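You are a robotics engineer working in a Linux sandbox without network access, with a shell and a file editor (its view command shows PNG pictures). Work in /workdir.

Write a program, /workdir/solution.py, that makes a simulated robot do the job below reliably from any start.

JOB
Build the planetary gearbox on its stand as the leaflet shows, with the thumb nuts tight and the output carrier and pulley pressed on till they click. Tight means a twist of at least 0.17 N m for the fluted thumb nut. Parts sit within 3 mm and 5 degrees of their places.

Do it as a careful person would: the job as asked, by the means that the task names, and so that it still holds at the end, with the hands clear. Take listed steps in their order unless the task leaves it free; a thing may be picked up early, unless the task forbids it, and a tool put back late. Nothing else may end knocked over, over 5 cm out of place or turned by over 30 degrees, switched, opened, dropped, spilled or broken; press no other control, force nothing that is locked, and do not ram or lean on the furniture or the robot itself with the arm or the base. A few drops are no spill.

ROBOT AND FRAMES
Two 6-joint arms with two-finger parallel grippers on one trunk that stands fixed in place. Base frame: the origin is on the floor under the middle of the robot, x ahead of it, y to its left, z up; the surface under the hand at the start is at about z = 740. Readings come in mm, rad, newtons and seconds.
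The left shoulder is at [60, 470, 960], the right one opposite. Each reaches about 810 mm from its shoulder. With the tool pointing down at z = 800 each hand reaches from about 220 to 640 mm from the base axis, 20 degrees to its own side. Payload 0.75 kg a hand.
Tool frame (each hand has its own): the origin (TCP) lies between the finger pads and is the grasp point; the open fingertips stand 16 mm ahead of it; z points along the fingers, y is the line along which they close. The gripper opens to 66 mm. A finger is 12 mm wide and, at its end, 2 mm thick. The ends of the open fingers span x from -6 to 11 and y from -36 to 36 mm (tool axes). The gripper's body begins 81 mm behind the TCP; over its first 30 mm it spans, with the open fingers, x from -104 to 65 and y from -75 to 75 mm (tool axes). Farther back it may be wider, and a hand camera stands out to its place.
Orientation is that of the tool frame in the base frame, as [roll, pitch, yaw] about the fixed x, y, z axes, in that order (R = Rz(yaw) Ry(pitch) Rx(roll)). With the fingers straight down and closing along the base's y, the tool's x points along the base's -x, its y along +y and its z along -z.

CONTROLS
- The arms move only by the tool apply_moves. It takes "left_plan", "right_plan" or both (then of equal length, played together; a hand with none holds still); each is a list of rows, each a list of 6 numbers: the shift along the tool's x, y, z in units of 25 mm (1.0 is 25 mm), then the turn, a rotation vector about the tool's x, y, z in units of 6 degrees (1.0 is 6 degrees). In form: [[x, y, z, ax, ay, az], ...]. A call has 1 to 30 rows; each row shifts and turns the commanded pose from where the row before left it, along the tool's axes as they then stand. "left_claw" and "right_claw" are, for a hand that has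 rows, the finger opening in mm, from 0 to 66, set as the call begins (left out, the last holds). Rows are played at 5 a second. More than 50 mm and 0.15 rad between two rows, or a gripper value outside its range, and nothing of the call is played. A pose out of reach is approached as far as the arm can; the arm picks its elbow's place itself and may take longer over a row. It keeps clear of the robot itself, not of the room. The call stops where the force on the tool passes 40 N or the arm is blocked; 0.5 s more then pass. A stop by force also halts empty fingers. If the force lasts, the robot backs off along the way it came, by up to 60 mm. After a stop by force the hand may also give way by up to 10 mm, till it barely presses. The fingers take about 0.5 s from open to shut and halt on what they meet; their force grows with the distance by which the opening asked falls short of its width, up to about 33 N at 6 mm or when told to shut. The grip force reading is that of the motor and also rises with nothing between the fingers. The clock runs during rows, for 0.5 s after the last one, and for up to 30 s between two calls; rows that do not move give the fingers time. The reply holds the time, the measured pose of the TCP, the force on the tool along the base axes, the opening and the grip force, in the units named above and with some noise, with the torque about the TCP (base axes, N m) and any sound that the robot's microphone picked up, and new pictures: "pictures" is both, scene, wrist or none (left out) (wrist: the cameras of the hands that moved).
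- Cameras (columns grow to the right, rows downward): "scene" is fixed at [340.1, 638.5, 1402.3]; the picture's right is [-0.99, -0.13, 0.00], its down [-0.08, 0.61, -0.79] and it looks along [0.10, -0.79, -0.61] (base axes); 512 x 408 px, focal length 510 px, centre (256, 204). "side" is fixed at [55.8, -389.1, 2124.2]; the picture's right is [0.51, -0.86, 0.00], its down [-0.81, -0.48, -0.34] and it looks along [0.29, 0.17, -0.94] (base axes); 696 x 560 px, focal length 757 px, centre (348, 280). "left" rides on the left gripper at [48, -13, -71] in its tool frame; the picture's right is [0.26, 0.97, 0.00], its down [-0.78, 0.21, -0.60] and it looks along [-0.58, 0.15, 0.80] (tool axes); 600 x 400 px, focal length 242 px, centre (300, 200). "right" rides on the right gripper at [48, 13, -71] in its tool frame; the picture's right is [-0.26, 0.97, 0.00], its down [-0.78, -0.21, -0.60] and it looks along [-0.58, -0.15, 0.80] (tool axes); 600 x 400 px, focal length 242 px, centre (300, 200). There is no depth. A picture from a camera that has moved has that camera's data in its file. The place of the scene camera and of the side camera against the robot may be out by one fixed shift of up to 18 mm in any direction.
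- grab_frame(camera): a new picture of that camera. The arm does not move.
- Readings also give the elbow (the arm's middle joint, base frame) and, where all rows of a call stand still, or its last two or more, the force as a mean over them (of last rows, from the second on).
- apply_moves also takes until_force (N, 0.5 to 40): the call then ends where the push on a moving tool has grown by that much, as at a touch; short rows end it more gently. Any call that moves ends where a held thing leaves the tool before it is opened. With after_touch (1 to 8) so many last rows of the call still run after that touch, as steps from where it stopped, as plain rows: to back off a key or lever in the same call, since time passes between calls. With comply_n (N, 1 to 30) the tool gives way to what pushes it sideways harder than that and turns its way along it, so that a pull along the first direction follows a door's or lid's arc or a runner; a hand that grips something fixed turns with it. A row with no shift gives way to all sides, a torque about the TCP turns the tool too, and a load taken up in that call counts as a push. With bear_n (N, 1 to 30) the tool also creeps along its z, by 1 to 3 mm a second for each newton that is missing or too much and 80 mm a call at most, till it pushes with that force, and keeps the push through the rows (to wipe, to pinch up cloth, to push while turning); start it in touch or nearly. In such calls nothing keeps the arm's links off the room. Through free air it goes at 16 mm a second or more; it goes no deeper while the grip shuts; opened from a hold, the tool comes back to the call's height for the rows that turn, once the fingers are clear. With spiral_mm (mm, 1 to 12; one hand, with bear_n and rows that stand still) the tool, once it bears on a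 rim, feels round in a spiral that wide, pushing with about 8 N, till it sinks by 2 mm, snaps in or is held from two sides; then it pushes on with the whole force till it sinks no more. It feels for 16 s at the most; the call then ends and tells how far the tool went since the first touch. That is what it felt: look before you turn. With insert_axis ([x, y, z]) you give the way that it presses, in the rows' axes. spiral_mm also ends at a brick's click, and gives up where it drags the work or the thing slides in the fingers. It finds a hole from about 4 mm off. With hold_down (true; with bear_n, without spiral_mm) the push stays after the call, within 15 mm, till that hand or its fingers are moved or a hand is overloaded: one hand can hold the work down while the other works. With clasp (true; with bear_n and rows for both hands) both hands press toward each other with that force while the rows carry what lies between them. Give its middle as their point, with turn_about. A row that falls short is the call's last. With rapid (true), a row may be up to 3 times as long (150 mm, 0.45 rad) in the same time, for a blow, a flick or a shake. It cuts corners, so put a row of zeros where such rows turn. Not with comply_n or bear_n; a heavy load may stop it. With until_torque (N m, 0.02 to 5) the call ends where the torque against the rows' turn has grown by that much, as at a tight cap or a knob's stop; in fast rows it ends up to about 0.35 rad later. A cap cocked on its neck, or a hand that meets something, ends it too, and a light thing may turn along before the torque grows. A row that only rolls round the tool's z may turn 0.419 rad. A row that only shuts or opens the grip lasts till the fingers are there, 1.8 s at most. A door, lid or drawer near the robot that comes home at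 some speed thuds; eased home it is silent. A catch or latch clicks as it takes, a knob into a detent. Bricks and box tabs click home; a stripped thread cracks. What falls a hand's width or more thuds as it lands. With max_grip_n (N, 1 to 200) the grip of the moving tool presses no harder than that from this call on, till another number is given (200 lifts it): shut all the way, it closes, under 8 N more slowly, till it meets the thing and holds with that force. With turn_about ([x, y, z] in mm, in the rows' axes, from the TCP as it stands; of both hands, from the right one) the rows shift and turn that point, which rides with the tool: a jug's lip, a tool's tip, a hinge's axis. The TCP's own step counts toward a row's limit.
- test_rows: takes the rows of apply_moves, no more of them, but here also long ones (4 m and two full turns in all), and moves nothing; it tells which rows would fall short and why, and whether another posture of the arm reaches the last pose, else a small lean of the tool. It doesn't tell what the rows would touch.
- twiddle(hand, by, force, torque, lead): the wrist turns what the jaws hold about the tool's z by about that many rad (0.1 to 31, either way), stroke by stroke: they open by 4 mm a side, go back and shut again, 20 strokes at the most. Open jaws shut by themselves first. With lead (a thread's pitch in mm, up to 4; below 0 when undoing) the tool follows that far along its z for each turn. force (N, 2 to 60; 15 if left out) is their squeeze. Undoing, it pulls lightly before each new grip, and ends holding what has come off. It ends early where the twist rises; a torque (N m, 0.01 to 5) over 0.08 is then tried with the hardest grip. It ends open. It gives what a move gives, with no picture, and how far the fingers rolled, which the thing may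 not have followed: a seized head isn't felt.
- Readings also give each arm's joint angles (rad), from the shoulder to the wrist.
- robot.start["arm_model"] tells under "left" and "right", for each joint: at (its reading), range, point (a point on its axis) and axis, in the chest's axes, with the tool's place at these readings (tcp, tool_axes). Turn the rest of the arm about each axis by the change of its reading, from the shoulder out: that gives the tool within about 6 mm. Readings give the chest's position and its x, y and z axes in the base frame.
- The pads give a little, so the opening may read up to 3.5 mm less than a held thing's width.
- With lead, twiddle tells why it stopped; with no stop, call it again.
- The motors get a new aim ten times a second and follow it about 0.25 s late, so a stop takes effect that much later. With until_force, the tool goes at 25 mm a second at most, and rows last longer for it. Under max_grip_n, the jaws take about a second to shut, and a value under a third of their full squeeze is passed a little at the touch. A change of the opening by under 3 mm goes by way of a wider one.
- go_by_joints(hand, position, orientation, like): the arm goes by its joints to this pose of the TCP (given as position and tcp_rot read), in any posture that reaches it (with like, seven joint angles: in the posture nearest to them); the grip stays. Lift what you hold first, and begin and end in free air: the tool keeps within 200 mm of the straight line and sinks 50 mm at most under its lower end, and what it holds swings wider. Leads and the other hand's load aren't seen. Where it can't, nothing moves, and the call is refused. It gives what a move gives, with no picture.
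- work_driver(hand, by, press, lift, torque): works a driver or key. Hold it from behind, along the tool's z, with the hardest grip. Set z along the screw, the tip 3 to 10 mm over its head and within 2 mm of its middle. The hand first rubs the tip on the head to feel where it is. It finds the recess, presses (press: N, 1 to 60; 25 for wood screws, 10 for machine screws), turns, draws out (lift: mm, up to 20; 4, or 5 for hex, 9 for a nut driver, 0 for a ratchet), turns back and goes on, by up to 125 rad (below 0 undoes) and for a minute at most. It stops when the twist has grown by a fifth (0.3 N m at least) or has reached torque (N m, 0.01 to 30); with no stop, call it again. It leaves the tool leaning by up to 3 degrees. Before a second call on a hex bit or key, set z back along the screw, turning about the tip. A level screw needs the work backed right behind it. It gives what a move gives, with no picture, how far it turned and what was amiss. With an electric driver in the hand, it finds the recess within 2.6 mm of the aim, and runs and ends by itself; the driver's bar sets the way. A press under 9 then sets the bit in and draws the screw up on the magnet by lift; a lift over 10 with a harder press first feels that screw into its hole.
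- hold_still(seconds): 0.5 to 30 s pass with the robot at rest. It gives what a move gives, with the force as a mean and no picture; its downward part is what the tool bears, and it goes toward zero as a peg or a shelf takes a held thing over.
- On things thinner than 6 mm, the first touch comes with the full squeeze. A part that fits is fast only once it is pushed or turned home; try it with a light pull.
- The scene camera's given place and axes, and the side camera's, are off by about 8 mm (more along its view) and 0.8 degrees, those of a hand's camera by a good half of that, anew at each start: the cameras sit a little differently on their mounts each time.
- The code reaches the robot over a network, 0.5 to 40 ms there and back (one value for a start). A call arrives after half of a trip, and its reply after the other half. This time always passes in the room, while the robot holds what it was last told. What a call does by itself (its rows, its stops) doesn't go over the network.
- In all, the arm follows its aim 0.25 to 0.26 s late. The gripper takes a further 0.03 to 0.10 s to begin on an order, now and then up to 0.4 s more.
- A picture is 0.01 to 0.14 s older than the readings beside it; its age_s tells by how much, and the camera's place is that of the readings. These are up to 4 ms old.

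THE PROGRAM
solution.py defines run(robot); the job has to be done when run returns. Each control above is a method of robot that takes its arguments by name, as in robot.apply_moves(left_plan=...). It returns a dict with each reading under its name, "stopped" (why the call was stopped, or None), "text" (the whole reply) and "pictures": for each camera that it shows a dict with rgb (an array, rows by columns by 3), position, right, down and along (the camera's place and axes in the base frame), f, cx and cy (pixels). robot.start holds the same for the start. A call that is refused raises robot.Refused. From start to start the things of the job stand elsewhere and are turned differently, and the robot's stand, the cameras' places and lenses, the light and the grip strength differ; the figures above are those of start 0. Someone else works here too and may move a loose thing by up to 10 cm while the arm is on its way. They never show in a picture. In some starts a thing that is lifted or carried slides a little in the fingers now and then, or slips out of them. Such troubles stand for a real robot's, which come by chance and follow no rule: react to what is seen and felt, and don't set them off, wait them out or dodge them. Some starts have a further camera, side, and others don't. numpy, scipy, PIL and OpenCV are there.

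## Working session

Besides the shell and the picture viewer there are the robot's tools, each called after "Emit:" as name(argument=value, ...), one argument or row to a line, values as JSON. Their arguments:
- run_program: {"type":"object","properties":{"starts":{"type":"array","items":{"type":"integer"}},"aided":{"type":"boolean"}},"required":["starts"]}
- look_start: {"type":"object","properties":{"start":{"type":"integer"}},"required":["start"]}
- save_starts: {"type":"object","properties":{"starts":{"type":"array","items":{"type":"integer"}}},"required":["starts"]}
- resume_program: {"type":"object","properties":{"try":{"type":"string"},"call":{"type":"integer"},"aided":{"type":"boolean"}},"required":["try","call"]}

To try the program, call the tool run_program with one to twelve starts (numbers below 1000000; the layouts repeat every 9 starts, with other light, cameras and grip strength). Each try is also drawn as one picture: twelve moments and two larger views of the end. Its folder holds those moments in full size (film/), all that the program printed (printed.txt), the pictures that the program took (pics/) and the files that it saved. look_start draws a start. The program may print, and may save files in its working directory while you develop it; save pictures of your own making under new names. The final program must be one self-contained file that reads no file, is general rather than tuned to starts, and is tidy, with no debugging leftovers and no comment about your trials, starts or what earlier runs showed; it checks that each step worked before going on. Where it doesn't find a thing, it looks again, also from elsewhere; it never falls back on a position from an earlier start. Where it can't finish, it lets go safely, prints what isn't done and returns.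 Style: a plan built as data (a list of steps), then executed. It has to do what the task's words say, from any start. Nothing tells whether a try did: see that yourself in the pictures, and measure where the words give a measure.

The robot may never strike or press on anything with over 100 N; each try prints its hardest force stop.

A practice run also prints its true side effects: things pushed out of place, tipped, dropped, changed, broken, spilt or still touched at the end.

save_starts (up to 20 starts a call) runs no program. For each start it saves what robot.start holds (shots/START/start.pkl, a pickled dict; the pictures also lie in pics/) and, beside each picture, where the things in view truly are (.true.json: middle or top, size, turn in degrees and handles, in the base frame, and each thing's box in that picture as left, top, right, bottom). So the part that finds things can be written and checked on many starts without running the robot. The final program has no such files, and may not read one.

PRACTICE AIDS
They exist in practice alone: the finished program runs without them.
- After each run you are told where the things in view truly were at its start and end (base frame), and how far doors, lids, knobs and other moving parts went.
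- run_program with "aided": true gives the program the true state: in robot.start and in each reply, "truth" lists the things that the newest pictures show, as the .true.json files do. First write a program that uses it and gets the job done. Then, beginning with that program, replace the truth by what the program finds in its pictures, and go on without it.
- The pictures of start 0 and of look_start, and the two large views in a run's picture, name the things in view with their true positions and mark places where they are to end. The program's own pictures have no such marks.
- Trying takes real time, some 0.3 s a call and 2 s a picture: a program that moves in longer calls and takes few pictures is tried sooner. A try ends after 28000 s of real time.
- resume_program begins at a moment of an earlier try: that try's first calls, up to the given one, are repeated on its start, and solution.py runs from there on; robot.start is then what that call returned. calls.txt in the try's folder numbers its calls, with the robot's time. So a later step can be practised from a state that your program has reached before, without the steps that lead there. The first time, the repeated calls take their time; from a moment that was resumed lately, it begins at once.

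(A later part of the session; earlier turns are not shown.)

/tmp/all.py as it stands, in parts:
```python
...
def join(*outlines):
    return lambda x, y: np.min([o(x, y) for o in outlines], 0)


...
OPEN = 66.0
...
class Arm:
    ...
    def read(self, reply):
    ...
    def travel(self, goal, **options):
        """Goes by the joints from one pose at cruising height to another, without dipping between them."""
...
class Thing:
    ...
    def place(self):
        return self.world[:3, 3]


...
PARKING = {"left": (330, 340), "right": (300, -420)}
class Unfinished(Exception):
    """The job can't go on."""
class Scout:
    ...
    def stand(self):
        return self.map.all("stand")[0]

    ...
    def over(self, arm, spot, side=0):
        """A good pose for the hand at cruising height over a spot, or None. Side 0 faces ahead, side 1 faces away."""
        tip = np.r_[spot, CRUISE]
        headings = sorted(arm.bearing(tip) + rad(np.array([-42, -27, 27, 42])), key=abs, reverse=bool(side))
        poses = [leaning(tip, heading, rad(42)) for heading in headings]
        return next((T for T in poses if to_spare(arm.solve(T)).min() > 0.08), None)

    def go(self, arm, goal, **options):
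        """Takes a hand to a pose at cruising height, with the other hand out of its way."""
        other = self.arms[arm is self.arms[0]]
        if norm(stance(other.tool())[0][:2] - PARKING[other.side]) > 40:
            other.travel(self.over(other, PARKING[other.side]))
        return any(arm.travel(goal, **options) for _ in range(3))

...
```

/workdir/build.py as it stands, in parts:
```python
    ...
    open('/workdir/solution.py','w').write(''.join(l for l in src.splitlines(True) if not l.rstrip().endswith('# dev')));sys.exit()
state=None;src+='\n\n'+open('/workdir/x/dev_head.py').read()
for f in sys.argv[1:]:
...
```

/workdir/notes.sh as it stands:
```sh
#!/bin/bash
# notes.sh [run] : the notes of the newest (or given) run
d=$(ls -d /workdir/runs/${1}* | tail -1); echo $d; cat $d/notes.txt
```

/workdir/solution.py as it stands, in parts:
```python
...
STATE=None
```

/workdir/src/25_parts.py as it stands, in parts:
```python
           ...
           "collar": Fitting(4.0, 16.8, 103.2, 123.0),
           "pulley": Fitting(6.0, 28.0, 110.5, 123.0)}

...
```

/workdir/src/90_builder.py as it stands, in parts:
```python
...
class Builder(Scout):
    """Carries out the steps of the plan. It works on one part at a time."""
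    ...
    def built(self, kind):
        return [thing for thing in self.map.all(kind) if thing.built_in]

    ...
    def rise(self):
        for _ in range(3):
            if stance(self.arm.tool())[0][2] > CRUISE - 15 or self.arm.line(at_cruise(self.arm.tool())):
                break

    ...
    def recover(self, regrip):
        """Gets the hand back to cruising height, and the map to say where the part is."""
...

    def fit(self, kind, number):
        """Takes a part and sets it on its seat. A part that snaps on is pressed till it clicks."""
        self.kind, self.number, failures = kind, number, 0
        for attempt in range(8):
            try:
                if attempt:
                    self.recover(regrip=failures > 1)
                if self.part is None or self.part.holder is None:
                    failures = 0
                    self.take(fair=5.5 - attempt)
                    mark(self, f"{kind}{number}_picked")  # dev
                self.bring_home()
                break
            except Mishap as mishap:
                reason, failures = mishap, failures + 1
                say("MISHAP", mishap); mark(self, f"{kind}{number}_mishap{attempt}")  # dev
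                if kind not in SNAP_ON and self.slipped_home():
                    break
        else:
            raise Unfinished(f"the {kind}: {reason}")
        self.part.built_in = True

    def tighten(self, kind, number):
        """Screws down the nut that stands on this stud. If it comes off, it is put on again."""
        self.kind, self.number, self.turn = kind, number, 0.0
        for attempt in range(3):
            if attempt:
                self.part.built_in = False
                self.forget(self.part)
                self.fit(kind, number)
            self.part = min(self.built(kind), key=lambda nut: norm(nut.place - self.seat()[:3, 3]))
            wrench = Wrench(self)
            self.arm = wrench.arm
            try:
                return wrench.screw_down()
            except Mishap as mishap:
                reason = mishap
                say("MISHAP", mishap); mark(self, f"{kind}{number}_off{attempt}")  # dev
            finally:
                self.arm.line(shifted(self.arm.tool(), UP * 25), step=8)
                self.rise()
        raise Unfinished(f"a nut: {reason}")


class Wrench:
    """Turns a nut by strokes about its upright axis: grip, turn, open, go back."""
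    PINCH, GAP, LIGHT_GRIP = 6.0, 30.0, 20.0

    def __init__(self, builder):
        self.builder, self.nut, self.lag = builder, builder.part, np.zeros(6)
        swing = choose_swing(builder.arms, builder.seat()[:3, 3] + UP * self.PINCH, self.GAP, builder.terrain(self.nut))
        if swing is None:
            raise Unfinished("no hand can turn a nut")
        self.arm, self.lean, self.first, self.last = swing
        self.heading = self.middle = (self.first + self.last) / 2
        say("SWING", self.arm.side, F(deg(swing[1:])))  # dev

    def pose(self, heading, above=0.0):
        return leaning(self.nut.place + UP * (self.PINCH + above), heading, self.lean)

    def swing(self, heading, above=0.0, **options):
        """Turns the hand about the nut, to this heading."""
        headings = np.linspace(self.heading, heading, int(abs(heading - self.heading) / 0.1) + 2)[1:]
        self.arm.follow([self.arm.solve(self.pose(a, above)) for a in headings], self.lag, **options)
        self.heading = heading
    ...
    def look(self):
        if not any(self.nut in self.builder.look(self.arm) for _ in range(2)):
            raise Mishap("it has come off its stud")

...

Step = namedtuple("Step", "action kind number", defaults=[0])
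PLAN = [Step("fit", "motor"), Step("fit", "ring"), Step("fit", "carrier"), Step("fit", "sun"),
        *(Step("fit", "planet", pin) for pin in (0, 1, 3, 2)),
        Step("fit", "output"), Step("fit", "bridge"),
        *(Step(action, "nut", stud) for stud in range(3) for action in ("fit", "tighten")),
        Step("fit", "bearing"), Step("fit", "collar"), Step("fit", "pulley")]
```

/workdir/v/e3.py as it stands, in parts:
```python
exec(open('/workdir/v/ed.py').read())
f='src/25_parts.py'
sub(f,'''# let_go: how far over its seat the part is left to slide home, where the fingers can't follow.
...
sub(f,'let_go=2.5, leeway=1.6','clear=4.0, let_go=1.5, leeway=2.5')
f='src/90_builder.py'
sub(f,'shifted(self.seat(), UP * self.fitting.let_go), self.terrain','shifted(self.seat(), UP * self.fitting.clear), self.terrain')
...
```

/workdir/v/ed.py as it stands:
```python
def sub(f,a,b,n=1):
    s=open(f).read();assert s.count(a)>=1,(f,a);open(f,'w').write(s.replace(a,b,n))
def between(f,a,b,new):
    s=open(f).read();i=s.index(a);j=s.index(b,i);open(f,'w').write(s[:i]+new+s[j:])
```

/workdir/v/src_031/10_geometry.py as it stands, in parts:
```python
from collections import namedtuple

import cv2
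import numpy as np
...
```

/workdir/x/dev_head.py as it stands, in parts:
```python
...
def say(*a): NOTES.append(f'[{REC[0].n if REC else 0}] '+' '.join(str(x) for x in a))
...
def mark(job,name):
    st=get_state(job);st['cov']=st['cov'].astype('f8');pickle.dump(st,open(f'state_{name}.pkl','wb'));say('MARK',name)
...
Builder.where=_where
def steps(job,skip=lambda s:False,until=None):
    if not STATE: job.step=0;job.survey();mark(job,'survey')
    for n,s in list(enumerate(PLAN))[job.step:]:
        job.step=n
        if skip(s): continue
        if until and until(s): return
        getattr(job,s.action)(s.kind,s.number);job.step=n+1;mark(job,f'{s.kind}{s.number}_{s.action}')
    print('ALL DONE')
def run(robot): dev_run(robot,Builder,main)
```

```bash
cd /workdir && ./notes.sh 033 | grep -v "look " | cut -c1-170
```

```text
/workdir/runs/033_start6
[1230] PICK bearing right 30.7 37.9 42.5 12.8
[1243]  held off 116.9 -255.3 -67.7 | 1.9 -1.2 41.4 F 4.5 0.9 -2.4 push -1.0 gap 24.4 truth [704.0, -294.0, 772.0] yaw -60.0 tilt 0
[1244] MARK bearing0_picked
[1244] TURN 11.1 54.5 36.2
[1246]  held off 2.5 -1.4 66.9 | -0.1 -0.1 0.2 F -4.6 -3.3 -0.9 push -1.2 gap 24.4 truth [588.0, -41.0, 906.0] yaw -36.0 tilt 3
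[1246] TURN 12.1 54.5 36.0
[1248]  held off 3.1 -2.4 43.3 | -0.0 -0.2 -0.5 F 0.7 0.3 1.4 push 1.3 gap 24.6 truth [588.0, -42.0, 882.0] yaw -38.0 tilt 3
[1250]  held off -0.4 -0.2 34.8 | 0.3 0.1 -0.2 F 0.7 0.3 0.9 push 0.8 gap 24.6 truth [585.0, -40.0, 874.0] yaw -38.0 tilt 3
[1254]  held off 0.1 0.5 30.7 | 0.1 0.3 -0.1 F -0.9 -0.5 0.4 push 0.2 gap 24.6 truth [585.0, -39.0, 870.0] yaw -38.0 tilt 3
[1268] off 0.5 0.8 5.3 | 0.2 -0.2 0.1 F -2.9 -2.6 6.7 push 6.0 gap 24.6 
[1269] off 0.3 0.8 5.3 | 0.2 -0.1 -0.1 F -3.7 -2.9 4.1 push 3.6 gap 24.6 
[1270] off -0.6 0.4 4.4 | -0.0 0.1 0.1 F 0.3 0.6 0.8 push 1.0 gap 24.6 stuck
[1271] off -0.7 0.5 4.0 | -0.0 0.1 0.1 F -0.6 0.1 3.6 push 3.5 gap 24.6 stuck
[1272] off -0.8 0.7 3.8 | -0.0 0.1 0.1 F -2.1 -1.1 5.3 push 4.8 gap 24.6 
[1273] off -0.4 0.8 3.9 | -0.1 0.0 -0.1 F -4.8 -2.5 4.1 push 3.1 gap 24.6 stuck
[1274] off -0.2 1.1 3.6 | 0.3 0.1 0.0 F -2.9 -2.6 8.7 push 7.9 gap 24.6 stuck
[1275]  held off -0.2 0.8 3.5 | 0.6 0.1 0.0 F -2.6 -2.1 8.3 push 7.6 gap 24.6 truth [585.0, -39.0, 843.0] yaw -38.0 tilt 2
[1276] off -0.4 0.7 3.8 | 0.1 0.3 0.0 F -5.6 -2.1 3.4 push 2.6 gap 24.6 stuck
[1277] off -0.0 0.6 3.3 | 0.2 0.1 0.0 F -2.9 -2.1 11.3 push 10.6 gap 24.6 stuck
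[1278] off -0.2 0.4 3.7 | -0.2 0.2 0.1 F -4.2 -1.9 3.7 push 3.1 gap 24.6 stuck
[1282] near bearing True off -0.4 0.1 0.1 | 0.1 0.1 0.0
[1285] PLACED bearing True off -0.3 0.2 0.4 | 0.2 0.1 0.0 truth [585.0, -39.0, 839.0] yaw -37.0 tilt 0
[1285] MARK bearing0_fit
[1285] PICK collar right 49.0 41.9 33.8 10.8
[1299]  held off -88.9 -209.9 -71.2 | 0.1 0.1 -20.7 F 2.2 0.9 -2.5 push -1.6 gap 15.6 truth [498.0, -250.0, 776.0] yaw -55.0 tilt 0
[1300] MARK collar0_picked
[1300] TURN 8.6 69.6 42.0
[1302] shifted? 0.58 0.38 0.57 -0.0 -0.1 0.7 -0.2 0.2 -0.1
[1302]  held off 3.8 -3.7 61.3 | -0.5 -0.3 -0.0 F -5.2 -2.9 -0.1 push -0.4 gap 15.6 truth [589.0, -43.0, 908.0] yaw -34.0 tilt 1
[1302] TURN 8.6 69.6 42.1
[1304] shifted? 0.58 0.41 0.59 0.1 -0.2 0.7 -0.3 0.5 0.4
[1304]  held off 1.2 -1.2 33.5 | -0.3 0.1 -0.2 F -0.4 -0.1 0.9 push 0.8 gap 15.6 truth [586.0, -41.0, 880.0] yaw -34.0 tilt 0
[1306]  held off 0.2 0.2 27.3 | -0.0 -0.1 0.3 F -0.4 -0.1 0.7 push 0.7 gap 15.6 truth [585.0, -39.0, 874.0] yaw -34.0 tilt 1
[1312] shifted? 0.60 1.30 0.61 0.2 -0.7 2.6 -1.0 0.7 -0.6
[1312]  held off 0.1 0.2 23.5 | -0.7 0.5 0.0 F -3.2 -1.8 0.2 push -0.4 gap 15.6 truth [585.0, -40.0, 870.0] yaw -34.0 tilt 0
[1326] off 0.2 0.1 0.7 | 0.2 0.1 -0.5 F -3.0 -1.6 3.7 push 3.2 gap 15.6 
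[1327] off 0.5 0.3 0.8 | -0.0 0.0 -0.1 F -5.3 -3.5 1.8 push 0.9 gap 15.6 stuck
[1328] off 0.7 0.6 0.7 | 0.1 -0.3 0.1 F -0.2 0.0 4.7 push 4.6 gap 15.6 stuck
[1332] near collar True off 0.2 0.3 0.4 | 0.3 0.1 -0.0
[1335] PLACED collar True off 0.6 0.2 0.7 | 0.5 -0.9 0.1 truth [585.0, -39.0, 847.0] yaw -33.0 tilt 0
[1335] MARK collar0_fit
[1335] PICK pulley right 85.7 38.0 45.0 13.9
[1351]  held off -178.4 -252.0 -77.5 | -0.6 -0.4 -8.8 F 2.4 0.8 -2.1 push -0.8 gap 26.8 truth [409.0, -292.0, 781.0] yaw -57.0 tilt 1
[1352] MARK pulley0_picked
[1352] TURN 11.2 54.5 38.8
[1354]  held off 1.9 -2.3 50.8 | 0.4 -0.1 0.2 F -4.0 -2.9 -0.3 push -0.7 gap 26.8 truth [587.0, -42.0, 909.0] yaw -88.0 tilt 1
[1354] TURN 12.2 54.3 38.1
[1356]  held off 3.2 -2.3 28.5 | -0.0 0.2 -0.5 F -0.1 -0.4 0.9 push 1.0 gap 26.8 truth [588.0, -42.0, 886.0] yaw -88.0 tilt 1
[1358] shifted? 0.58 0.84 0.60 -0.1 -0.7 1.6 -1.7 1.1 -0.9
[1358]  held off -0.4 0.7 19.5 | -0.2 0.4 -0.1 F -1.4 -1.0 0.6 push 0.4 gap 26.8 truth [585.0, -39.0, 877.0] yaw -88.0 tilt 1
[1362] shifted? 0.57 0.83 0.59 0.0 -0.5 1.4 -0.8 0.6 4.3
[1362]  held off -0.1 -0.4 15.5 | 0.2 0.6 0.1 F 0.6 0.3 0.8 push 0.8 gap 26.8 truth [585.0, -40.0, 873.0] yaw -88.0 tilt 1
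[1364] off 2.4 -0.9 14.6 | 0.3 -0.1 -0.5 F 0.4 -0.4 3.8 push 3.7 gap 26.8 
[1365] off 2.2 -1.2 14.4 | 0.2 -0.0 -0.5 F -1.0 -1.6 4.7 push 4.6 gap 26.8 stuck
[1367] off -1.1 1.4 13.4 | -0.2 -0.0 0.3 F 1.2 -0.4 4.1 push 4.1 gap 26.8 
[1368] off -0.7 1.0 13.1 | -0.2 -0.2 0.4 F 2.2 -0.3 3.2 push 3.3 gap 26.8 
[1369] off 0.0 1.0 12.6 | 0.2 -0.1 -0.1 F 1.3 0.7 6.3 push 6.4 gap 26.8 stuck
[1370] off -1.8 -0.7 9.8 | -0.2 0.5 -0.0 F -2.1 -1.2 0.5 push 0.3 gap 26.8 stuck
[1375] off 0.1 0.2 3.0 | 0.1 0.1 -0.0 F -1.2 -2.0 3.8 push 3.4 gap 26.8 
[1376] HEARD snap
[1376] off 0.0 0.3 2.0 | 0.0 -0.2 0.2 F -1.7 -1.0 6.3 push 5.7 gap 26.8 stuck
[1380] near pulley True off 0.2 0.3 1.8 | 0.9 -0.8 -0.1
[1383] PLACED pulley True off 0.2 0.4 1.5 | 0.8 -0.4 -0.1 truth [585.0, -39.0, 860.0] yaw -88.0 tilt 0
[1383] MARK pulley0_fit
```

View /workdir/runs/033_start6/film.png

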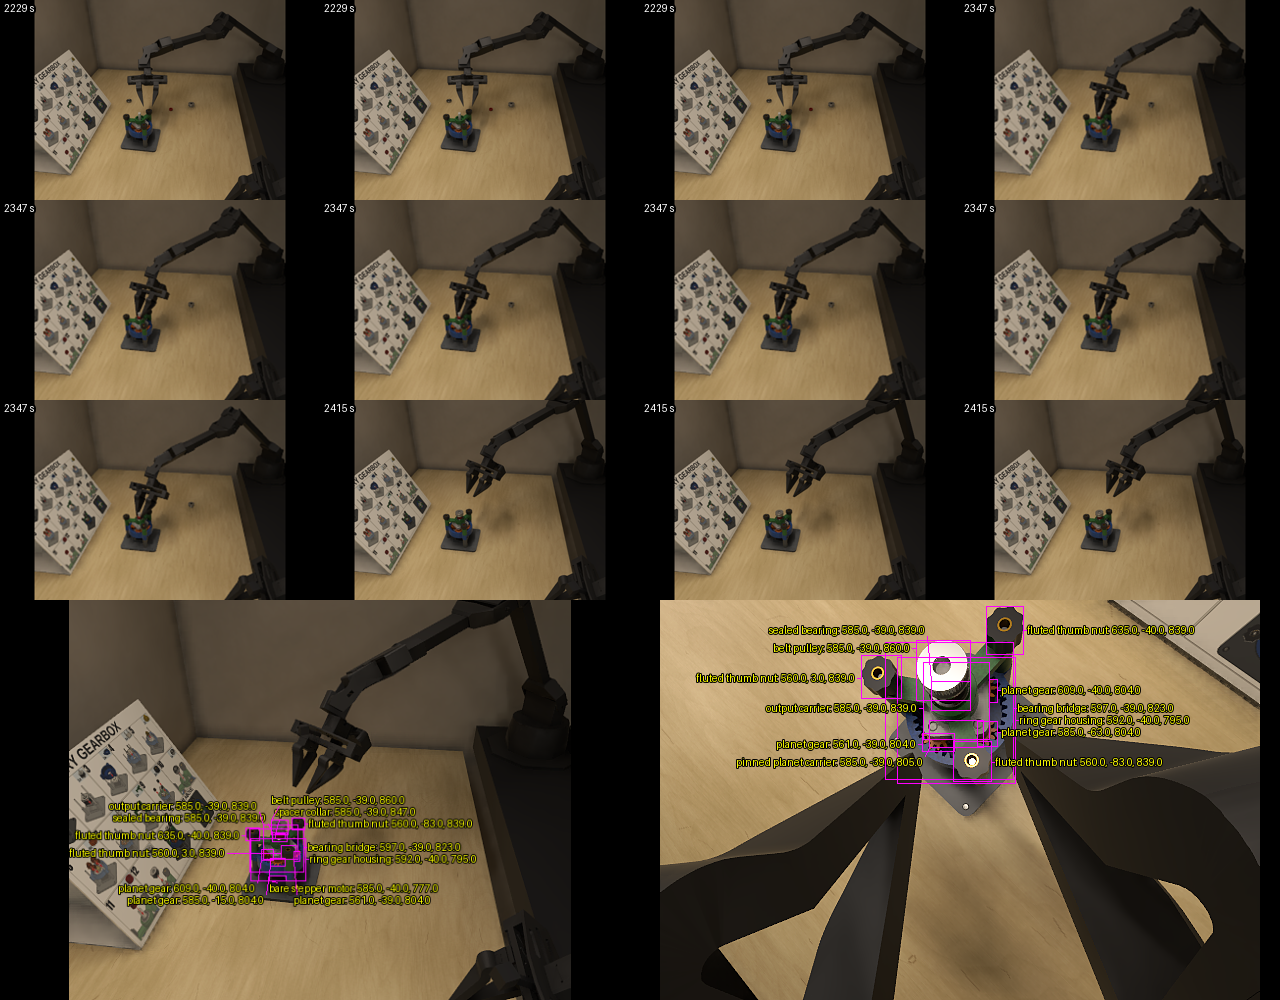

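```bash
cd /workdir && cat > v/e4.py <<'EOF'
exec(open('/workdir/v/ed.py').read())
sub('src/25_parts.py','28.0, 110.5, 123.0','28.0, 112.0, 123.0')
f='src/90_builder.py'
sub(f,'''        raise Unfinished(f"a nut: {reason}")

''','''        raise Unfinished(f"a nut: {reason}")

    def inspect(self):
        """A last look at whether the outer parts are all still in their places."""
        unseen = {thing for kind in ("ring", "bridge", "nut", "pulley") for thing in self.built(kind)}
        for aside in ((-70, -60), (-120, -10), (-30, -90)):
            pose = self.over(self.arms[1], self.stand.place[:2] + aside)
            if unseen and pose is not None:
                self.go(self.arms[1], pose, claw=OPEN)
                unseen -= self.look(self.arms[1])
        if unseen:
            raise Unfinished("not seen in its place: " + ", ".join(thing.kind for thing in unseen))

    def withdraw(self):
        """Sets down whatever is still in the fingers, and takes both hands away."""
        if self.part is not None and self.part.holder is not None:
            with suppress(Mishap, Unfinished):
                self.recover(regrip=True)
        self.rise()
        for arm in self.arms:
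            arm.travel(self.over(arm, PARKING[arm.side]))

''')
s=open(f).read();s=s[:s.index('Step = namedtuple')]+'''PLAN = [("survey",),
        ("fit", "motor"),
        ("fit", "ring"),
        ("fit", "carrier"),
        ("fit", "sun"),
        *(("fit", "planet", pin) for pin in (0, 1, 3, 2)),
        ("fit", "output"),
        ("fit", "bridge"),
        *((action, "nut", stud) for stud in range(3) for action in ("fit", "tighten")),
        ("fit", "bearing"),
        ("fit", "collar"),
        ("fit", "pulley"),
        ("inspect",)]


def run(robot):
    builder, to_do = Builder(robot), list(PLAN)
    try:
        while to_do:
            action, *details = to_do[0]
            getattr(builder, action)(*details)
            to_do.pop(0)
        print("The gearbox is built.")
    except (Unfinished, robot.Refused) as reason:
        print(f"Stopped, as {reason}. Not done:", "; ".join(" ".join(map(str, step)) for step in to_do))
    with suppress(robot.Refused):
        builder.withdraw()
''';open(f,'w').write(s)
sub(f,'def fit(self, kind, number):','def fit(self, kind, number=0):')
sub(f,'f"the {kind}: {reason}"','f"the {kind} could not be fitted ({reason})"')
sub(f,'f"a nut: {reason}"','f"a nut could not be screwed down ({reason})"')
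sub(f,'''"not seen in its place: " + ", ".join(thing.kind for thing in unseen)''','''"these were not seen in their places: " + ", ".join(thing.kind for thing in unseen)''')
sub('src/10_geometry.py','from collections import namedtuple\n','from collections import namedtuple\nfrom contextlib import suppress\n')
f='x/dev_head.py'
between(f,'def steps(','def run(','''def steps(job,skip=lambda s:False,until=None):
    if not STATE: job.step=0
    try:
        for n,s in list(enumerate(PLAN))[job.step:]:
            job.step=n
            if skip(s): continue
            if until and until(s): return
            getattr(job,s[0])(*s[1:]);job.step=n+1;mark(job,s[0] if len(s)==1 else f'{s[1]}{(s+(0,))[2]}_{s[0]}')
        print('ALL DONE')
    except Unfinished as e: say('Unfinished',e);print('UNFINISHED',e)
    job.withdraw()
''')
EOF
python3 v/e4.py && ./py build.py x/m.py && ./py -c "import solution"
```

```text
(no output)
```

Emit:
run_program(
  starts=[18,19,20,21,22,23,24,25,26],
  aided=true,
)

```text
start 18: the program ran to its end; ended at 2061 s after 1223 calls; force stops 0; side effects: none; picture: runs/034_start18/film.png
truly, at the start (base frame, mm): sun gear middle [351.0, -125.0, 749.0], turned -113.0 degrees; bare stepper motor middle [408.0, -50.0, 771.0], turned -55.0 degrees; ring gear housing middle [639.0, 43.0, 751.0], turned -88.0 degrees; pinned planet carrier middle [616.0, 197.0, 755.0], turned -69.0 degrees; bearing bridge middle [654.0, -227.0, 758.0], turned -88.0 degrees; sealed bearing middle [575.0, -262.0, 744.0], turned -115.0 degrees; spacer collar middle [474.0, -424.0, 744.0], turned -96.0 degrees; planet gear middle [453.0, -200.0, 749.0], turned 68.0 degrees; planet gear middle [440.0, -275.0, 749.0], turned 150.0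 degrees; planet gear middle [450.0, -138.0, 749.0], turned 18.0 degrees; planet gear middle [548.0, -204.0, 749.0], turned 87.0 degrees; output carrier middle [557.0, -354.0, 765.0], turned -91.0 degrees; belt pulley middle [342.0, -339.0, 748.0], turned -108.0 degrees; fluted thumb nut middle [633.0, -425.0, 748.0], turned -78.0 degrees; fluted thumb nut middle [706.0, -447.0, 748.0], turned -114.0 degrees; fluted thumb nut middle [435.0, -505.0, 748.0], turned -64.0 degrees
truly, at the end (base frame, mm): sun gear middle [535.0, -90.0, 804.0], turned -116.0 degrees; bare stepper motor middle [535.0, -90.0, 777.0], turned -90.0 degrees; ring gear housing middle [542.0, -91.0, 795.0], turned -90.0 degrees; pinned planet carrier middle [536.0, -90.0, 805.0], turned -90.0 degrees; bearing bridge middle [548.0, -90.0, 823.0], turned -90.0 degrees; sealed bearing middle [536.0, -90.0, 839.0], turned -104.0 degrees; spacer collar middle [535.0, -90.0, 847.0], turned 33.0 degrees; planet gear middle [536.0, -114.0, 804.0], turned 102.0 degrees; planet gear middle [512.0, -90.0, 804.0], turned 165.0 degrees; planet gear middle [559.0, -90.0, 804.0], turned -49.0 degrees; planet gear middle [535.0, -66.0, 804.0], turned 75.0 degrees; output carrier middle [536.0, -90.0, 839.0], turned 1.0 degrees; belt pulley middle [536.0, -90.0, 860.0], turned -98.0 degrees; fluted thumb nut middle [585.0, -90.0, 839.0], turned -121.0 degrees; fluted thumb nut middle [510.0, -47.0, 839.0], turned -160.0 degrees; fluted thumb nut middle [510.0, -133.0, 839.0], turned -32.0 degrees
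ALL DONE

start 19: the program ran to its end; ended at 2526 s after 1484 calls; force stops 0; side effects: none; picture: runs/034_start19/film.png
truly, at the start (base frame, mm): sun gear middle [466.0, -68.0, 749.0], turned -94.0 degrees; bare stepper motor middle [391.0, 6.0, 771.0], turned -89.0 degrees; ring gear housing middle [695.0, 153.0, 751.0], turned -89.0 degrees; pinned planet carrier middle [466.0, 134.0, 755.0], turned -54.0 degrees; bearing bridge middle [657.0, -192.0, 758.0], turned -79.0 degrees; sealed bearing middle [733.0, -299.0, 744.0], turned -114.0 degrees; spacer collar middle [619.0, -384.0, 744.0], turned -124.0 degrees; planet gear middle [470.0, -131.0, 749.0], turned 84.0 degrees; planet gear middle [384.0, -215.0, 749.0], turned 109.0 degrees; planet gear middle [558.0, -133.0, 749.0], turned 38.0 degrees; planet gear middle [527.0, -227.0, 749.0], turned 108.0 degrees; output carrier middle [633.0, -305.0, 765.0], turned -61.0 degrees; belt pulley middle [494.0, -365.0, 748.0], turned -61.0 degrees; fluted thumb nut middle [747.0, -395.0, 748.0], turned -66.0 degrees; fluted thumb nut middle [628.0, -449.0, 748.0], turned -123.0 degrees; fluted thumb nut middle [443.0, -391.0, 748.0], turned -114.0 degrees
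truly, at the end (base frame, mm): sun gear middle [585.0, -40.0, 804.0], turned -96.0 degrees; bare stepper motor middle [585.0, -40.0, 777.0], turned -180.0 degrees; ring gear housing middle [592.0, -40.0, 795.0], turned -90.0 degrees; pinned planet carrier middle [584.0, -40.0, 805.0], turned -90.0 degrees; bearing bridge middle [597.0, -40.0, 823.0], turned -90.0 degrees; sealed bearing middle [733.0, -299.0, 744.0], turned -114.0 degrees; spacer collar middle [619.0, -384.0, 744.0], turned -124.0 degrees; planet gear middle [585.0, -16.0, 804.0], turned 47.0 degrees; planet gear middle [560.0, -40.0, 804.0], turned 137.0 degrees; planet gear middle [608.0, -41.0, 804.0], turned 18.0 degrees; planet gear middle [584.0, -64.0, 804.0], turned -163.0 degrees; output carrier middle [584.0, -40.0, 839.0], turned -90.0 degrees; belt pulley middle [494.0, -365.0, 748.0], turned -61.0 degrees; fluted thumb nut middle [597.0, -333.0, 752.0], turned -68.0 degrees; fluted thumb nut middle [560.0, 3.0, 839.0], turned -147.0 degrees; fluted thumb nut middle [635.0, -40.0, 839.0], turned -113.0 degrees
UNFINISHED the nut could not be fitted (it was not where it had been seen)

start 20: the program ran to its end; ended at 248 s after 122 calls; force stops 0; side effects: none; picture: runs/034_start20/film.png
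truly, at the start (base frame, mm): sun gear middle [438.0, -141.0, 749.0], turned -70.0 degrees; bare stepper motor middle [526.0, 107.0, 771.0], turned -113.0 degrees; ring gear housing middle [655.0, 83.0, 751.0], turned -95.0 degrees; pinned planet carrier middle [429.0, 160.0, 755.0], turned -75.0 degrees; bearing bridge middle [688.0, -173.0, 758.0], turned -95.0 degrees; sealed bearing middle [684.0, -326.0, 744.0], turned -104.0 degrees; spacer collar middle [614.0, -384.0, 744.0], turned -105.0 degrees; planet gear middle [397.0, -201.0, 749.0], turned 76.0 degrees; planet gear middle [502.0, -222.0, 749.0], turned 137.0 degrees; planet gear middle [492.0, -123.0, 749.0], turned 47.0 degrees; planet gear middle [603.0, -184.0, 749.0], turned 72.0 degrees; output carrier middle [595.0, -302.0, 765.0], turned -56.0 degrees; belt pulley middle [430.0, -365.0, 748.0], turned -122.0 degrees; fluted thumb nut middle [718.0, -396.0, 748.0], turned -96.0 degrees; fluted thumb nut middle [616.0, -469.0, 748.0], turned -59.0 degrees; fluted thumb nut middle [565.0, -412.0, 748.0], turned -119.0 degrees
truly, at the end (base frame, mm): sun gear middle [438.0, -141.0, 749.0], turned -70.0 degrees; bare stepper motor middle [561.0, -44.0, 781.0], turned -82.0 degrees; ring gear housing middle [655.0, 83.0, 751.0], turned -95.0 degrees; pinned planet carrier middle [429.0, 160.0, 755.0], turned -75.0 degrees; bearing bridge middle [688.0, -173.0, 758.0], turned -95.0 degrees; sealed bearing middle [684.0, -326.0, 744.0], turned -104.0 degrees; spacer collar middle [614.0, -384.0, 744.0], turned -105.0 degrees; planet gear middle [397.0, -201.0, 749.0], turned 76.0 degrees; planet gear middle [502.0, -222.0, 749.0], turned 137.0 degrees; planet gear middle [492.0, -123.0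, 749.0], turned 47.0 degrees; planet gear middle [603.0, -184.0, 749.0], turned 72.0 degrees; output carrier middle [595.0, -302.0, 765.0], turned -56.0 degrees; belt pulley middle [430.0, -365.0, 748.0], turned -122.0 degrees; fluted thumb nut middle [718.0, -396.0, 748.0], turned -96.0 degrees; fluted thumb nut middle [616.0, -469.0, 748.0], turned -59.0 degrees; fluted thumb nut middle [565.0, -412.0, 748.0], turned -119.0 degrees
UNFINISHED the motor could not be fitted (it was not where it had been seen)

start 21: the program ran to its end; ended at 1294 s after 917 calls; force stops 0; side effects: none; picture: runs/034_start21/film.png
truly, at the start (base frame, mm): sun gear middle [505.0, -155.0, 749.0], turned -81.0 degrees; bare stepper motor middle [487.0, 75.0, 771.0], turned -92.0 degrees; ring gear housing middle [680.0, 121.0, 751.0], turned -76.0 degrees; pinned planet carrier middle [424.0, 164.0, 755.0], turned -106.0 degrees; bearing bridge middle [684.0, -98.0, 758.0], turned -108.0 degrees; sealed bearing middle [703.0, -248.0, 744.0], turned -57.0 degrees; spacer collar middle [599.0, -416.0, 744.0], turned -52.0 degrees; planet gear middle [383.0, -115.0, 749.0], turned 40.0 degrees; planet gear middle [378.0, -266.0, 749.0], turned 111.0 degrees; planet gear middle [468.0, -73.0, 749.0], turned -7.0 degrees; planet gear middle [473.0, -205.0, 749.0], turned 101.0 degrees; output carrier middle [590.0, -306.0, 765.0], turned -68.0 degrees; belt pulley middle [437.0, -263.0, 748.0], turned -107.0 degrees; fluted thumb nut middle [674.0, -320.0, 748.0], turned -79.0 degrees; fluted thumb nut middle [723.0, -403.0, 748.0], turned -67.0 degrees; fluted thumb nut middle [533.0, -435.0, 748.0], turned -119.0 degrees
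truly, at the end (base frame, mm): sun gear middle [585.0, -40.0, 804.0], turned -142.0 degrees; bare stepper motor middle [585.0, -40.0, 777.0], turned -90.0 degrees; ring gear housing middle [589.0, -34.0, 795.0], turned -30.0 degrees; pinned planet carrier middle [585.0, -40.0, 805.0], turned 0.0 degrees; bearing bridge middle [592.0, -50.0, 823.0], turned -150.0 degrees; sealed bearing middle [703.0, -248.0, 744.0], turned -57.0 degrees; spacer collar middle [599.0, -416.0, 744.0], turned -52.0 degrees; planet gear middle [585.0, -16.0, 804.0], turned 40.0 degrees; planet gear middle [609.0, -39.0, 804.0], turned 67.0 degrees; planet gear middle [561.0, -40.0, 804.0], turned -16.0 degrees; planet gear middle [585.0, -64.0, 804.0], turned 71.0 degrees; output carrier middle [585.0, -40.0, 839.0], turned -90.0 degrees; belt pulley middle [437.0, -263.0, 748.0], turned -107.0 degrees; fluted thumb nut middle [640.0, -130.0, 748.0], turned 53.0 degrees; fluted thumb nut middle [723.0, -403.0, 748.0], turned -67.0 degrees; fluted thumb nut middle [533.0, -435.0, 748.0], turned -119.0 degrees
UNFINISHED the nut could not be fitted (it was not where it had been seen)

start 22: the program ran to its end; ended at 2477 s after 1569 calls; force stops 0; side effects: none; picture: runs/034_start22/film.png
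truly, at the start (base frame, mm): sun gear middle [505.0, -64.0, 749.0], turned -104.0 degrees; bare stepper motor middle [480.0, 69.0, 771.0], turned -103.0 degrees; ring gear housing middle [659.0, 117.0, 751.0], turned -94.0 degrees; pinned planet carrier middle [430.0, 209.0, 755.0], turned -92.0 degrees; bearing bridge middle [658.0, -197.0, 758.0], turned -96.0 degrees; sealed bearing middle [696.0, -285.0, 744.0], turned -91.0 degrees; spacer collar middle [589.0, -415.0, 744.0], turned -75.0 degrees; planet gear middle [444.0, -208.0, 749.0], turned 103.0 degrees; planet gear middle [483.0, -315.0, 749.0], turned 122.0 degrees; planet gear middle [498.0, -175.0, 749.0], turned 32.0 degrees; planet gear middle [441.0, -128.0, 749.0], turned 100.0 degrees; output carrier middle [585.0, -305.0, 765.0], turned -60.0 degrees; belt pulley middle [418.0, -347.0, 748.0], turned -111.0 degrees; fluted thumb nut middle [715.0, -377.0, 748.0], turned -79.0 degrees; fluted thumb nut middle [598.0, -468.0, 748.0], turned -84.0 degrees; fluted thumb nut middle [467.0, -428.0, 748.0], turned -69.0 degrees
truly, at the end (base frame, mm): sun gear middle [585.0, -40.0, 804.0], turned -90.0 degrees; bare stepper motor middle [585.0, -40.0, 777.0], turned 180.0 degrees; ring gear housing middle [592.0, -40.0, 795.0], turned -90.0 degrees; pinned planet carrier middle [585.0, -40.0, 805.0], turned 0.0 degrees; bearing bridge middle [597.0, -41.0, 823.0], turned -90.0 degrees; sealed bearing middle [585.0, -40.0, 839.0], turned -7.0 degrees; spacer collar middle [585.0, -40.0, 847.0], turned -54.0 degrees; planet gear middle [585.0, -64.0, 804.0], turned 135.0 degrees; planet gear middle [561.0, -40.0, 804.0], turned 46.0 degrees; planet gear middle [609.0, -40.0, 804.0], turned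 15.0 degrees; planet gear middle [585.0, -16.0, 804.0], turned 78.0 degrees; output carrier middle [585.0, -40.0, 839.0], turned -90.0 degrees; belt pulley middle [585.0, -40.0, 860.0], turned -17.0 degrees; fluted thumb nut middle [635.0, -40.0, 839.0], turned -14.0 degrees; fluted thumb nut middle [560.0, -83.0, 839.0], turned -80.0 degrees; fluted thumb nut middle [560.0, 3.0, 839.0], turned -106.0 degrees
ALL DONE

start 23: the program ran to its end; ended at 2727 s after 1722 calls; force stops 0; side effects: none; picture: runs/034_start23/film.png
truly, at the start (base frame, mm): sun gear middle [501.0, -97.0, 749.0], turned -72.0 degrees; bare stepper motor middle [444.0, 21.0, 771.0], turned -74.0 degrees; ring gear housing middle [654.0, 131.0, 751.0], turned -105.0 degrees; pinned planet carrier middle [519.0, 227.0, 755.0], turned -92.0 degrees; bearing bridge middle [686.0, -221.0, 758.0], turned -100.0 degrees; sealed bearing middle [661.0, -320.0, 744.0], turned -79.0 degrees; spacer collar middle [498.0, -313.0, 744.0], turned -68.0 degrees; planet gear middle [448.0, -152.0, 749.0], turned 94.0 degrees; planet gear middle [504.0, -259.0, 749.0], turned 102.0 degrees; planet gear middle [504.0, -160.0, 749.0], turned 55.0 degrees; planet gear middle [587.0, -192.0, 749.0], turned 42.0 degrees; output carrier middle [585.0, -305.0, 765.0], turned -60.0 degrees; belt pulley middle [446.0, -273.0, 748.0], turned -55.0 degrees; fluted thumb nut middle [699.0, -382.0, 748.0], turned -63.0 degrees; fluted thumb nut middle [510.0, -397.0, 748.0], turned -126.0 degrees; fluted thumb nut middle [455.0, -382.0, 748.0], turned -51.0 degrees
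truly, at the end (base frame, mm): sun gear middle [585.0, -40.0, 804.0], turned -64.0 degrees; bare stepper motor middle [585.0, -40.0, 777.0], turned -90.0 degrees; ring gear housing middle [592.0, -40.0, 795.0], turned -90.0 degrees; pinned planet carrier middle [585.0, -40.0, 805.0], turned 180.0 degrees; bearing bridge middle [597.0, -40.0, 823.0], turned -90.0 degrees; sealed bearing middle [585.0, -40.0, 839.0], turned -23.0 degrees; spacer collar middle [585.0, -40.0, 847.0], turned -88.0 degrees; planet gear middle [585.0, -63.0, 804.0], turned 76.0 degrees; planet gear middle [561.0, -39.0, 804.0], turned 17.0 degrees; planet gear middle [609.0, -40.0, 804.0], turned 15.0 degrees; planet gear middle [585.0, -16.0, 804.0], turned 47.0 degrees; output carrier middle [585.0, -40.0, 839.0], turned -90.0 degrees; belt pulley middle [585.0, -40.0, 860.0], turned -50.0 degrees; fluted thumb nut middle [635.0, -40.0, 839.0], turned -76.0 degrees; fluted thumb nut middle [560.0, 3.0, 839.0], turned 179.0 degrees; fluted thumb nut middle [560.0, -83.0, 839.0], turned 4.0 degrees
ALL DONE

start 24: the program ran to its end; ended at 946 s after 737 calls; force stops 0; side effects: gb planet2 is still touched; picture: runs/034_start24/film.png
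truly, at the start (base frame, mm): sun gear middle [507.0, -106.0, 749.0], turned -104.0 degrees; bare stepper motor middle [463.0, 24.0, 771.0], turned -116.0 degrees; ring gear housing middle [689.0, 139.0, 751.0], turned -103.0 degrees; pinned planet carrier middle [455.0, 138.0, 755.0], turned -66.0 degrees; bearing bridge middle [675.0, -137.0, 758.0], turned -114.0 degrees; sealed bearing middle [703.0, -294.0, 744.0], turned -60.0 degrees; spacer collar middle [497.0, -250.0, 744.0], turned -55.0 degrees; planet gear middle [435.0, -224.0, 749.0], turned 85.0 degrees; planet gear middle [481.0, -296.0, 749.0], turned 166.0 degrees; planet gear middle [558.0, -169.0, 749.0], turned 29.0 degrees; planet gear middle [452.0, -134.0, 749.0], turned 103.0 degrees; output carrier middle [585.0, -305.0, 765.0], turned -60.0 degrees; belt pulley middle [408.0, -292.0, 748.0], turned -56.0 degrees; fluted thumb nut middle [758.0, -291.0, 748.0], turned -109.0 degrees; fluted thumb nut middle [671.0, -362.0, 748.0], turned -84.0 degrees; fluted thumb nut middle [572.0, -390.0, 748.0], turned -60.0 degrees
truly, at the end (base frame, mm): sun gear middle [584.0, -54.0, 808.0], turned -171.0 degrees; bare stepper motor middle [466.0, 22.0, 771.0], turned -115.0 degrees; ring gear housing middle [592.0, -41.0, 795.0], turned -90.0 degrees; pinned planet carrier middle [582.0, -41.0, 805.0], turned -109.0 degrees; bearing bridge middle [675.0, -137.0, 758.0], turned -114.0 degrees; sealed bearing middle [703.0, -294.0, 744.0], turned -60.0 degrees; spacer collar middle [497.0, -250.0, 744.0], turned -55.0 degrees; planet gear middle [435.0, -224.0, 749.0], turned 85.0 degrees; planet gear middle [481.0, -296.0, 749.0], turned 166.0 degrees; planet gear middle [299.0, -417.0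, 909.0], turned -114.0 degrees; planet gear middle [452.0, -134.0, 749.0], turned 103.0 degrees; output carrier middle [585.0, -305.0, 765.0], turned -60.0 degrees; belt pulley middle [408.0, -292.0, 748.0], turned -56.0 degrees; fluted thumb nut middle [758.0, -291.0, 748.0], turned -109.0 degrees; fluted thumb nut middle [671.0, -362.0, 748.0], turned -84.0 degrees; fluted thumb nut middle [572.0, -390.0, 748.0], turned -60.0 degrees
UNFINISHED there is no room to set the planet down

start 25: the program ran to its end; ended at 2619 s after 1646 calls; force stops 0; side effects: none; picture: runs/034_start25/film.png
truly, at the start (base frame, mm): sun gear middle [441.0, -136.0, 749.0], turned -93.0 degrees; bare stepper motor middle [411.0, -2.0, 771.0], turned -62.0 degrees; ring gear housing middle [657.0, 91.0, 751.0], turned -85.0 degrees; pinned planet carrier middle [499.0, 187.0, 755.0], turned -101.0 degrees; bearing bridge middle [679.0, -167.0, 758.0], turned -113.0 degrees; sealed bearing middle [708.0, -278.0, 744.0], turned -63.0 degrees; spacer collar middle [599.0, -412.0, 744.0], turned -96.0 degrees; planet gear middle [471.0, -212.0, 749.0], turned 80.0 degrees; planet gear middle [469.0, -284.0, 749.0], turned 158.0 degrees; planet gear middle [482.0, -64.0, 749.0], turned -15.0 degrees; planet gear middle [586.0, -163.0, 749.0], turned 103.0 degrees; output carrier middle [579.0, -299.0, 765.0], turned -88.0 degrees; belt pulley middle [467.0, -370.0, 748.0], turned -109.0 degrees; fluted thumb nut middle [737.0, -401.0, 748.0], turned -117.0 degrees; fluted thumb nut middle [657.0, -384.0, 748.0], turned -110.0 degrees; fluted thumb nut middle [560.0, -394.0, 748.0], turned -100.0 degrees
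truly, at the end (base frame, mm): sun gear middle [475.0, -158.0, 749.0], turned -143.0 degrees; bare stepper motor middle [585.0, -40.0, 777.0], turned -90.0 degrees; ring gear housing middle [591.0, -40.0, 795.0], turned -90.0 degrees; pinned planet carrier middle [585.0, -40.0, 805.0], turned 180.0 degrees; bearing bridge middle [597.0, -40.0, 823.0], turned -90.0 degrees; sealed bearing middle [708.0, -278.0, 744.0], turned -63.0 degrees; spacer collar middle [599.0, -412.0, 744.0], turned -96.0 degrees; planet gear middle [585.0, -64.0, 804.0], turned 73.0 degrees; planet gear middle [561.0, -40.0, 804.0], turned 73.0 degrees; planet gear middle [609.0, -40.0, 804.0], turned -77.0 degrees; planet gear middle [584.0, -16.0, 804.0], turned 165.0 degrees; output carrier middle [585.0, -40.0, 839.0], turned -90.0 degrees; belt pulley middle [467.0, -370.0, 748.0], turned -109.0 degrees; fluted thumb nut middle [560.0, 3.0, 839.0], turned -153.0 degrees; fluted thumb nut middle [747.0, -304.0, 752.0], turned -48.0 degrees; fluted thumb nut middle [635.0, -40.0, 839.0], turned -27.0 degrees
UNFINISHED the nut was not found

start 26: the program ran to its end; ended at 2403 s after 1517 calls; force stops 0; side effects: none; picture: runs/034_start26/film.png
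truly, at the start (base frame, mm): sun gear middle [466.0, -82.0, 749.0], turned -116.0 degrees; bare stepper motor middle [436.0, 21.0, 771.0], turned -110.0 degrees; ring gear housing middle [630.0, 78.0, 751.0], turned -88.0 degrees; pinned planet carrier middle [561.0, 208.0, 755.0], turned -43.0 degrees; bearing bridge middle [674.0, -162.0, 758.0], turned -100.0 degrees; sealed bearing middle [685.0, -329.0, 744.0], turned -63.0 degrees; spacer collar middle [514.0, -340.0, 744.0], turned -117.0 degrees; planet gear middle [404.0, -187.0, 749.0], turned 40.0 degrees; planet gear middle [441.0, -251.0, 749.0], turned 113.0 degrees; planet gear middle [544.0, -118.0, 749.0], turned 22.0 degrees; planet gear middle [477.0, -153.0, 749.0], turned 88.0 degrees; output carrier middle [597.0, -301.0, 765.0], turned -53.0 degrees; belt pulley middle [416.0, -311.0, 748.0], turned -114.0 degrees; fluted thumb nut middle [700.0, -259.0, 748.0], turned -64.0 degrees; fluted thumb nut middle [743.0, -353.0, 748.0], turned -86.0 degrees; fluted thumb nut middle [475.0, -411.0, 748.0], turned -106.0 degrees
truly, at the end (base frame, mm): sun gear middle [585.0, -40.0, 804.0], turned -120.0 degrees; bare stepper motor middle [585.0, -40.0, 777.0], turned 180.0 degrees; ring gear housing middle [591.0, -40.0, 795.0], turned -90.0 degrees; pinned planet carrier middle [585.0, -40.0, 805.0], turned 1.0 degrees; bearing bridge middle [597.0, -40.0, 823.0], turned -90.0 degrees; sealed bearing middle [585.0, -40.0, 839.0], turned -8.0 degrees; spacer collar middle [585.0, -40.0, 847.0], turned -114.0 degrees; planet gear middle [585.0, -64.0, 804.0], turned 15.0 degrees; planet gear middle [561.0, -40.0, 804.0], turned 16.0 degrees; planet gear middle [609.0, -39.0, 804.0], turned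 73.0 degrees; planet gear middle [584.0, -16.0, 804.0], turned 77.0 degrees; output carrier middle [585.0, -40.0, 839.0], turned -89.0 degrees; belt pulley middle [585.0, -40.0, 860.0], turned -134.0 degrees; fluted thumb nut middle [635.0, -40.0, 839.0], turned -13.0 degrees; fluted thumb nut middle [560.0, -83.0, 839.0], turned -110.0 degrees; fluted thumb nut middle [560.0, 3.0, 839.0], turned -155.0 degrees
ALL DONE
```

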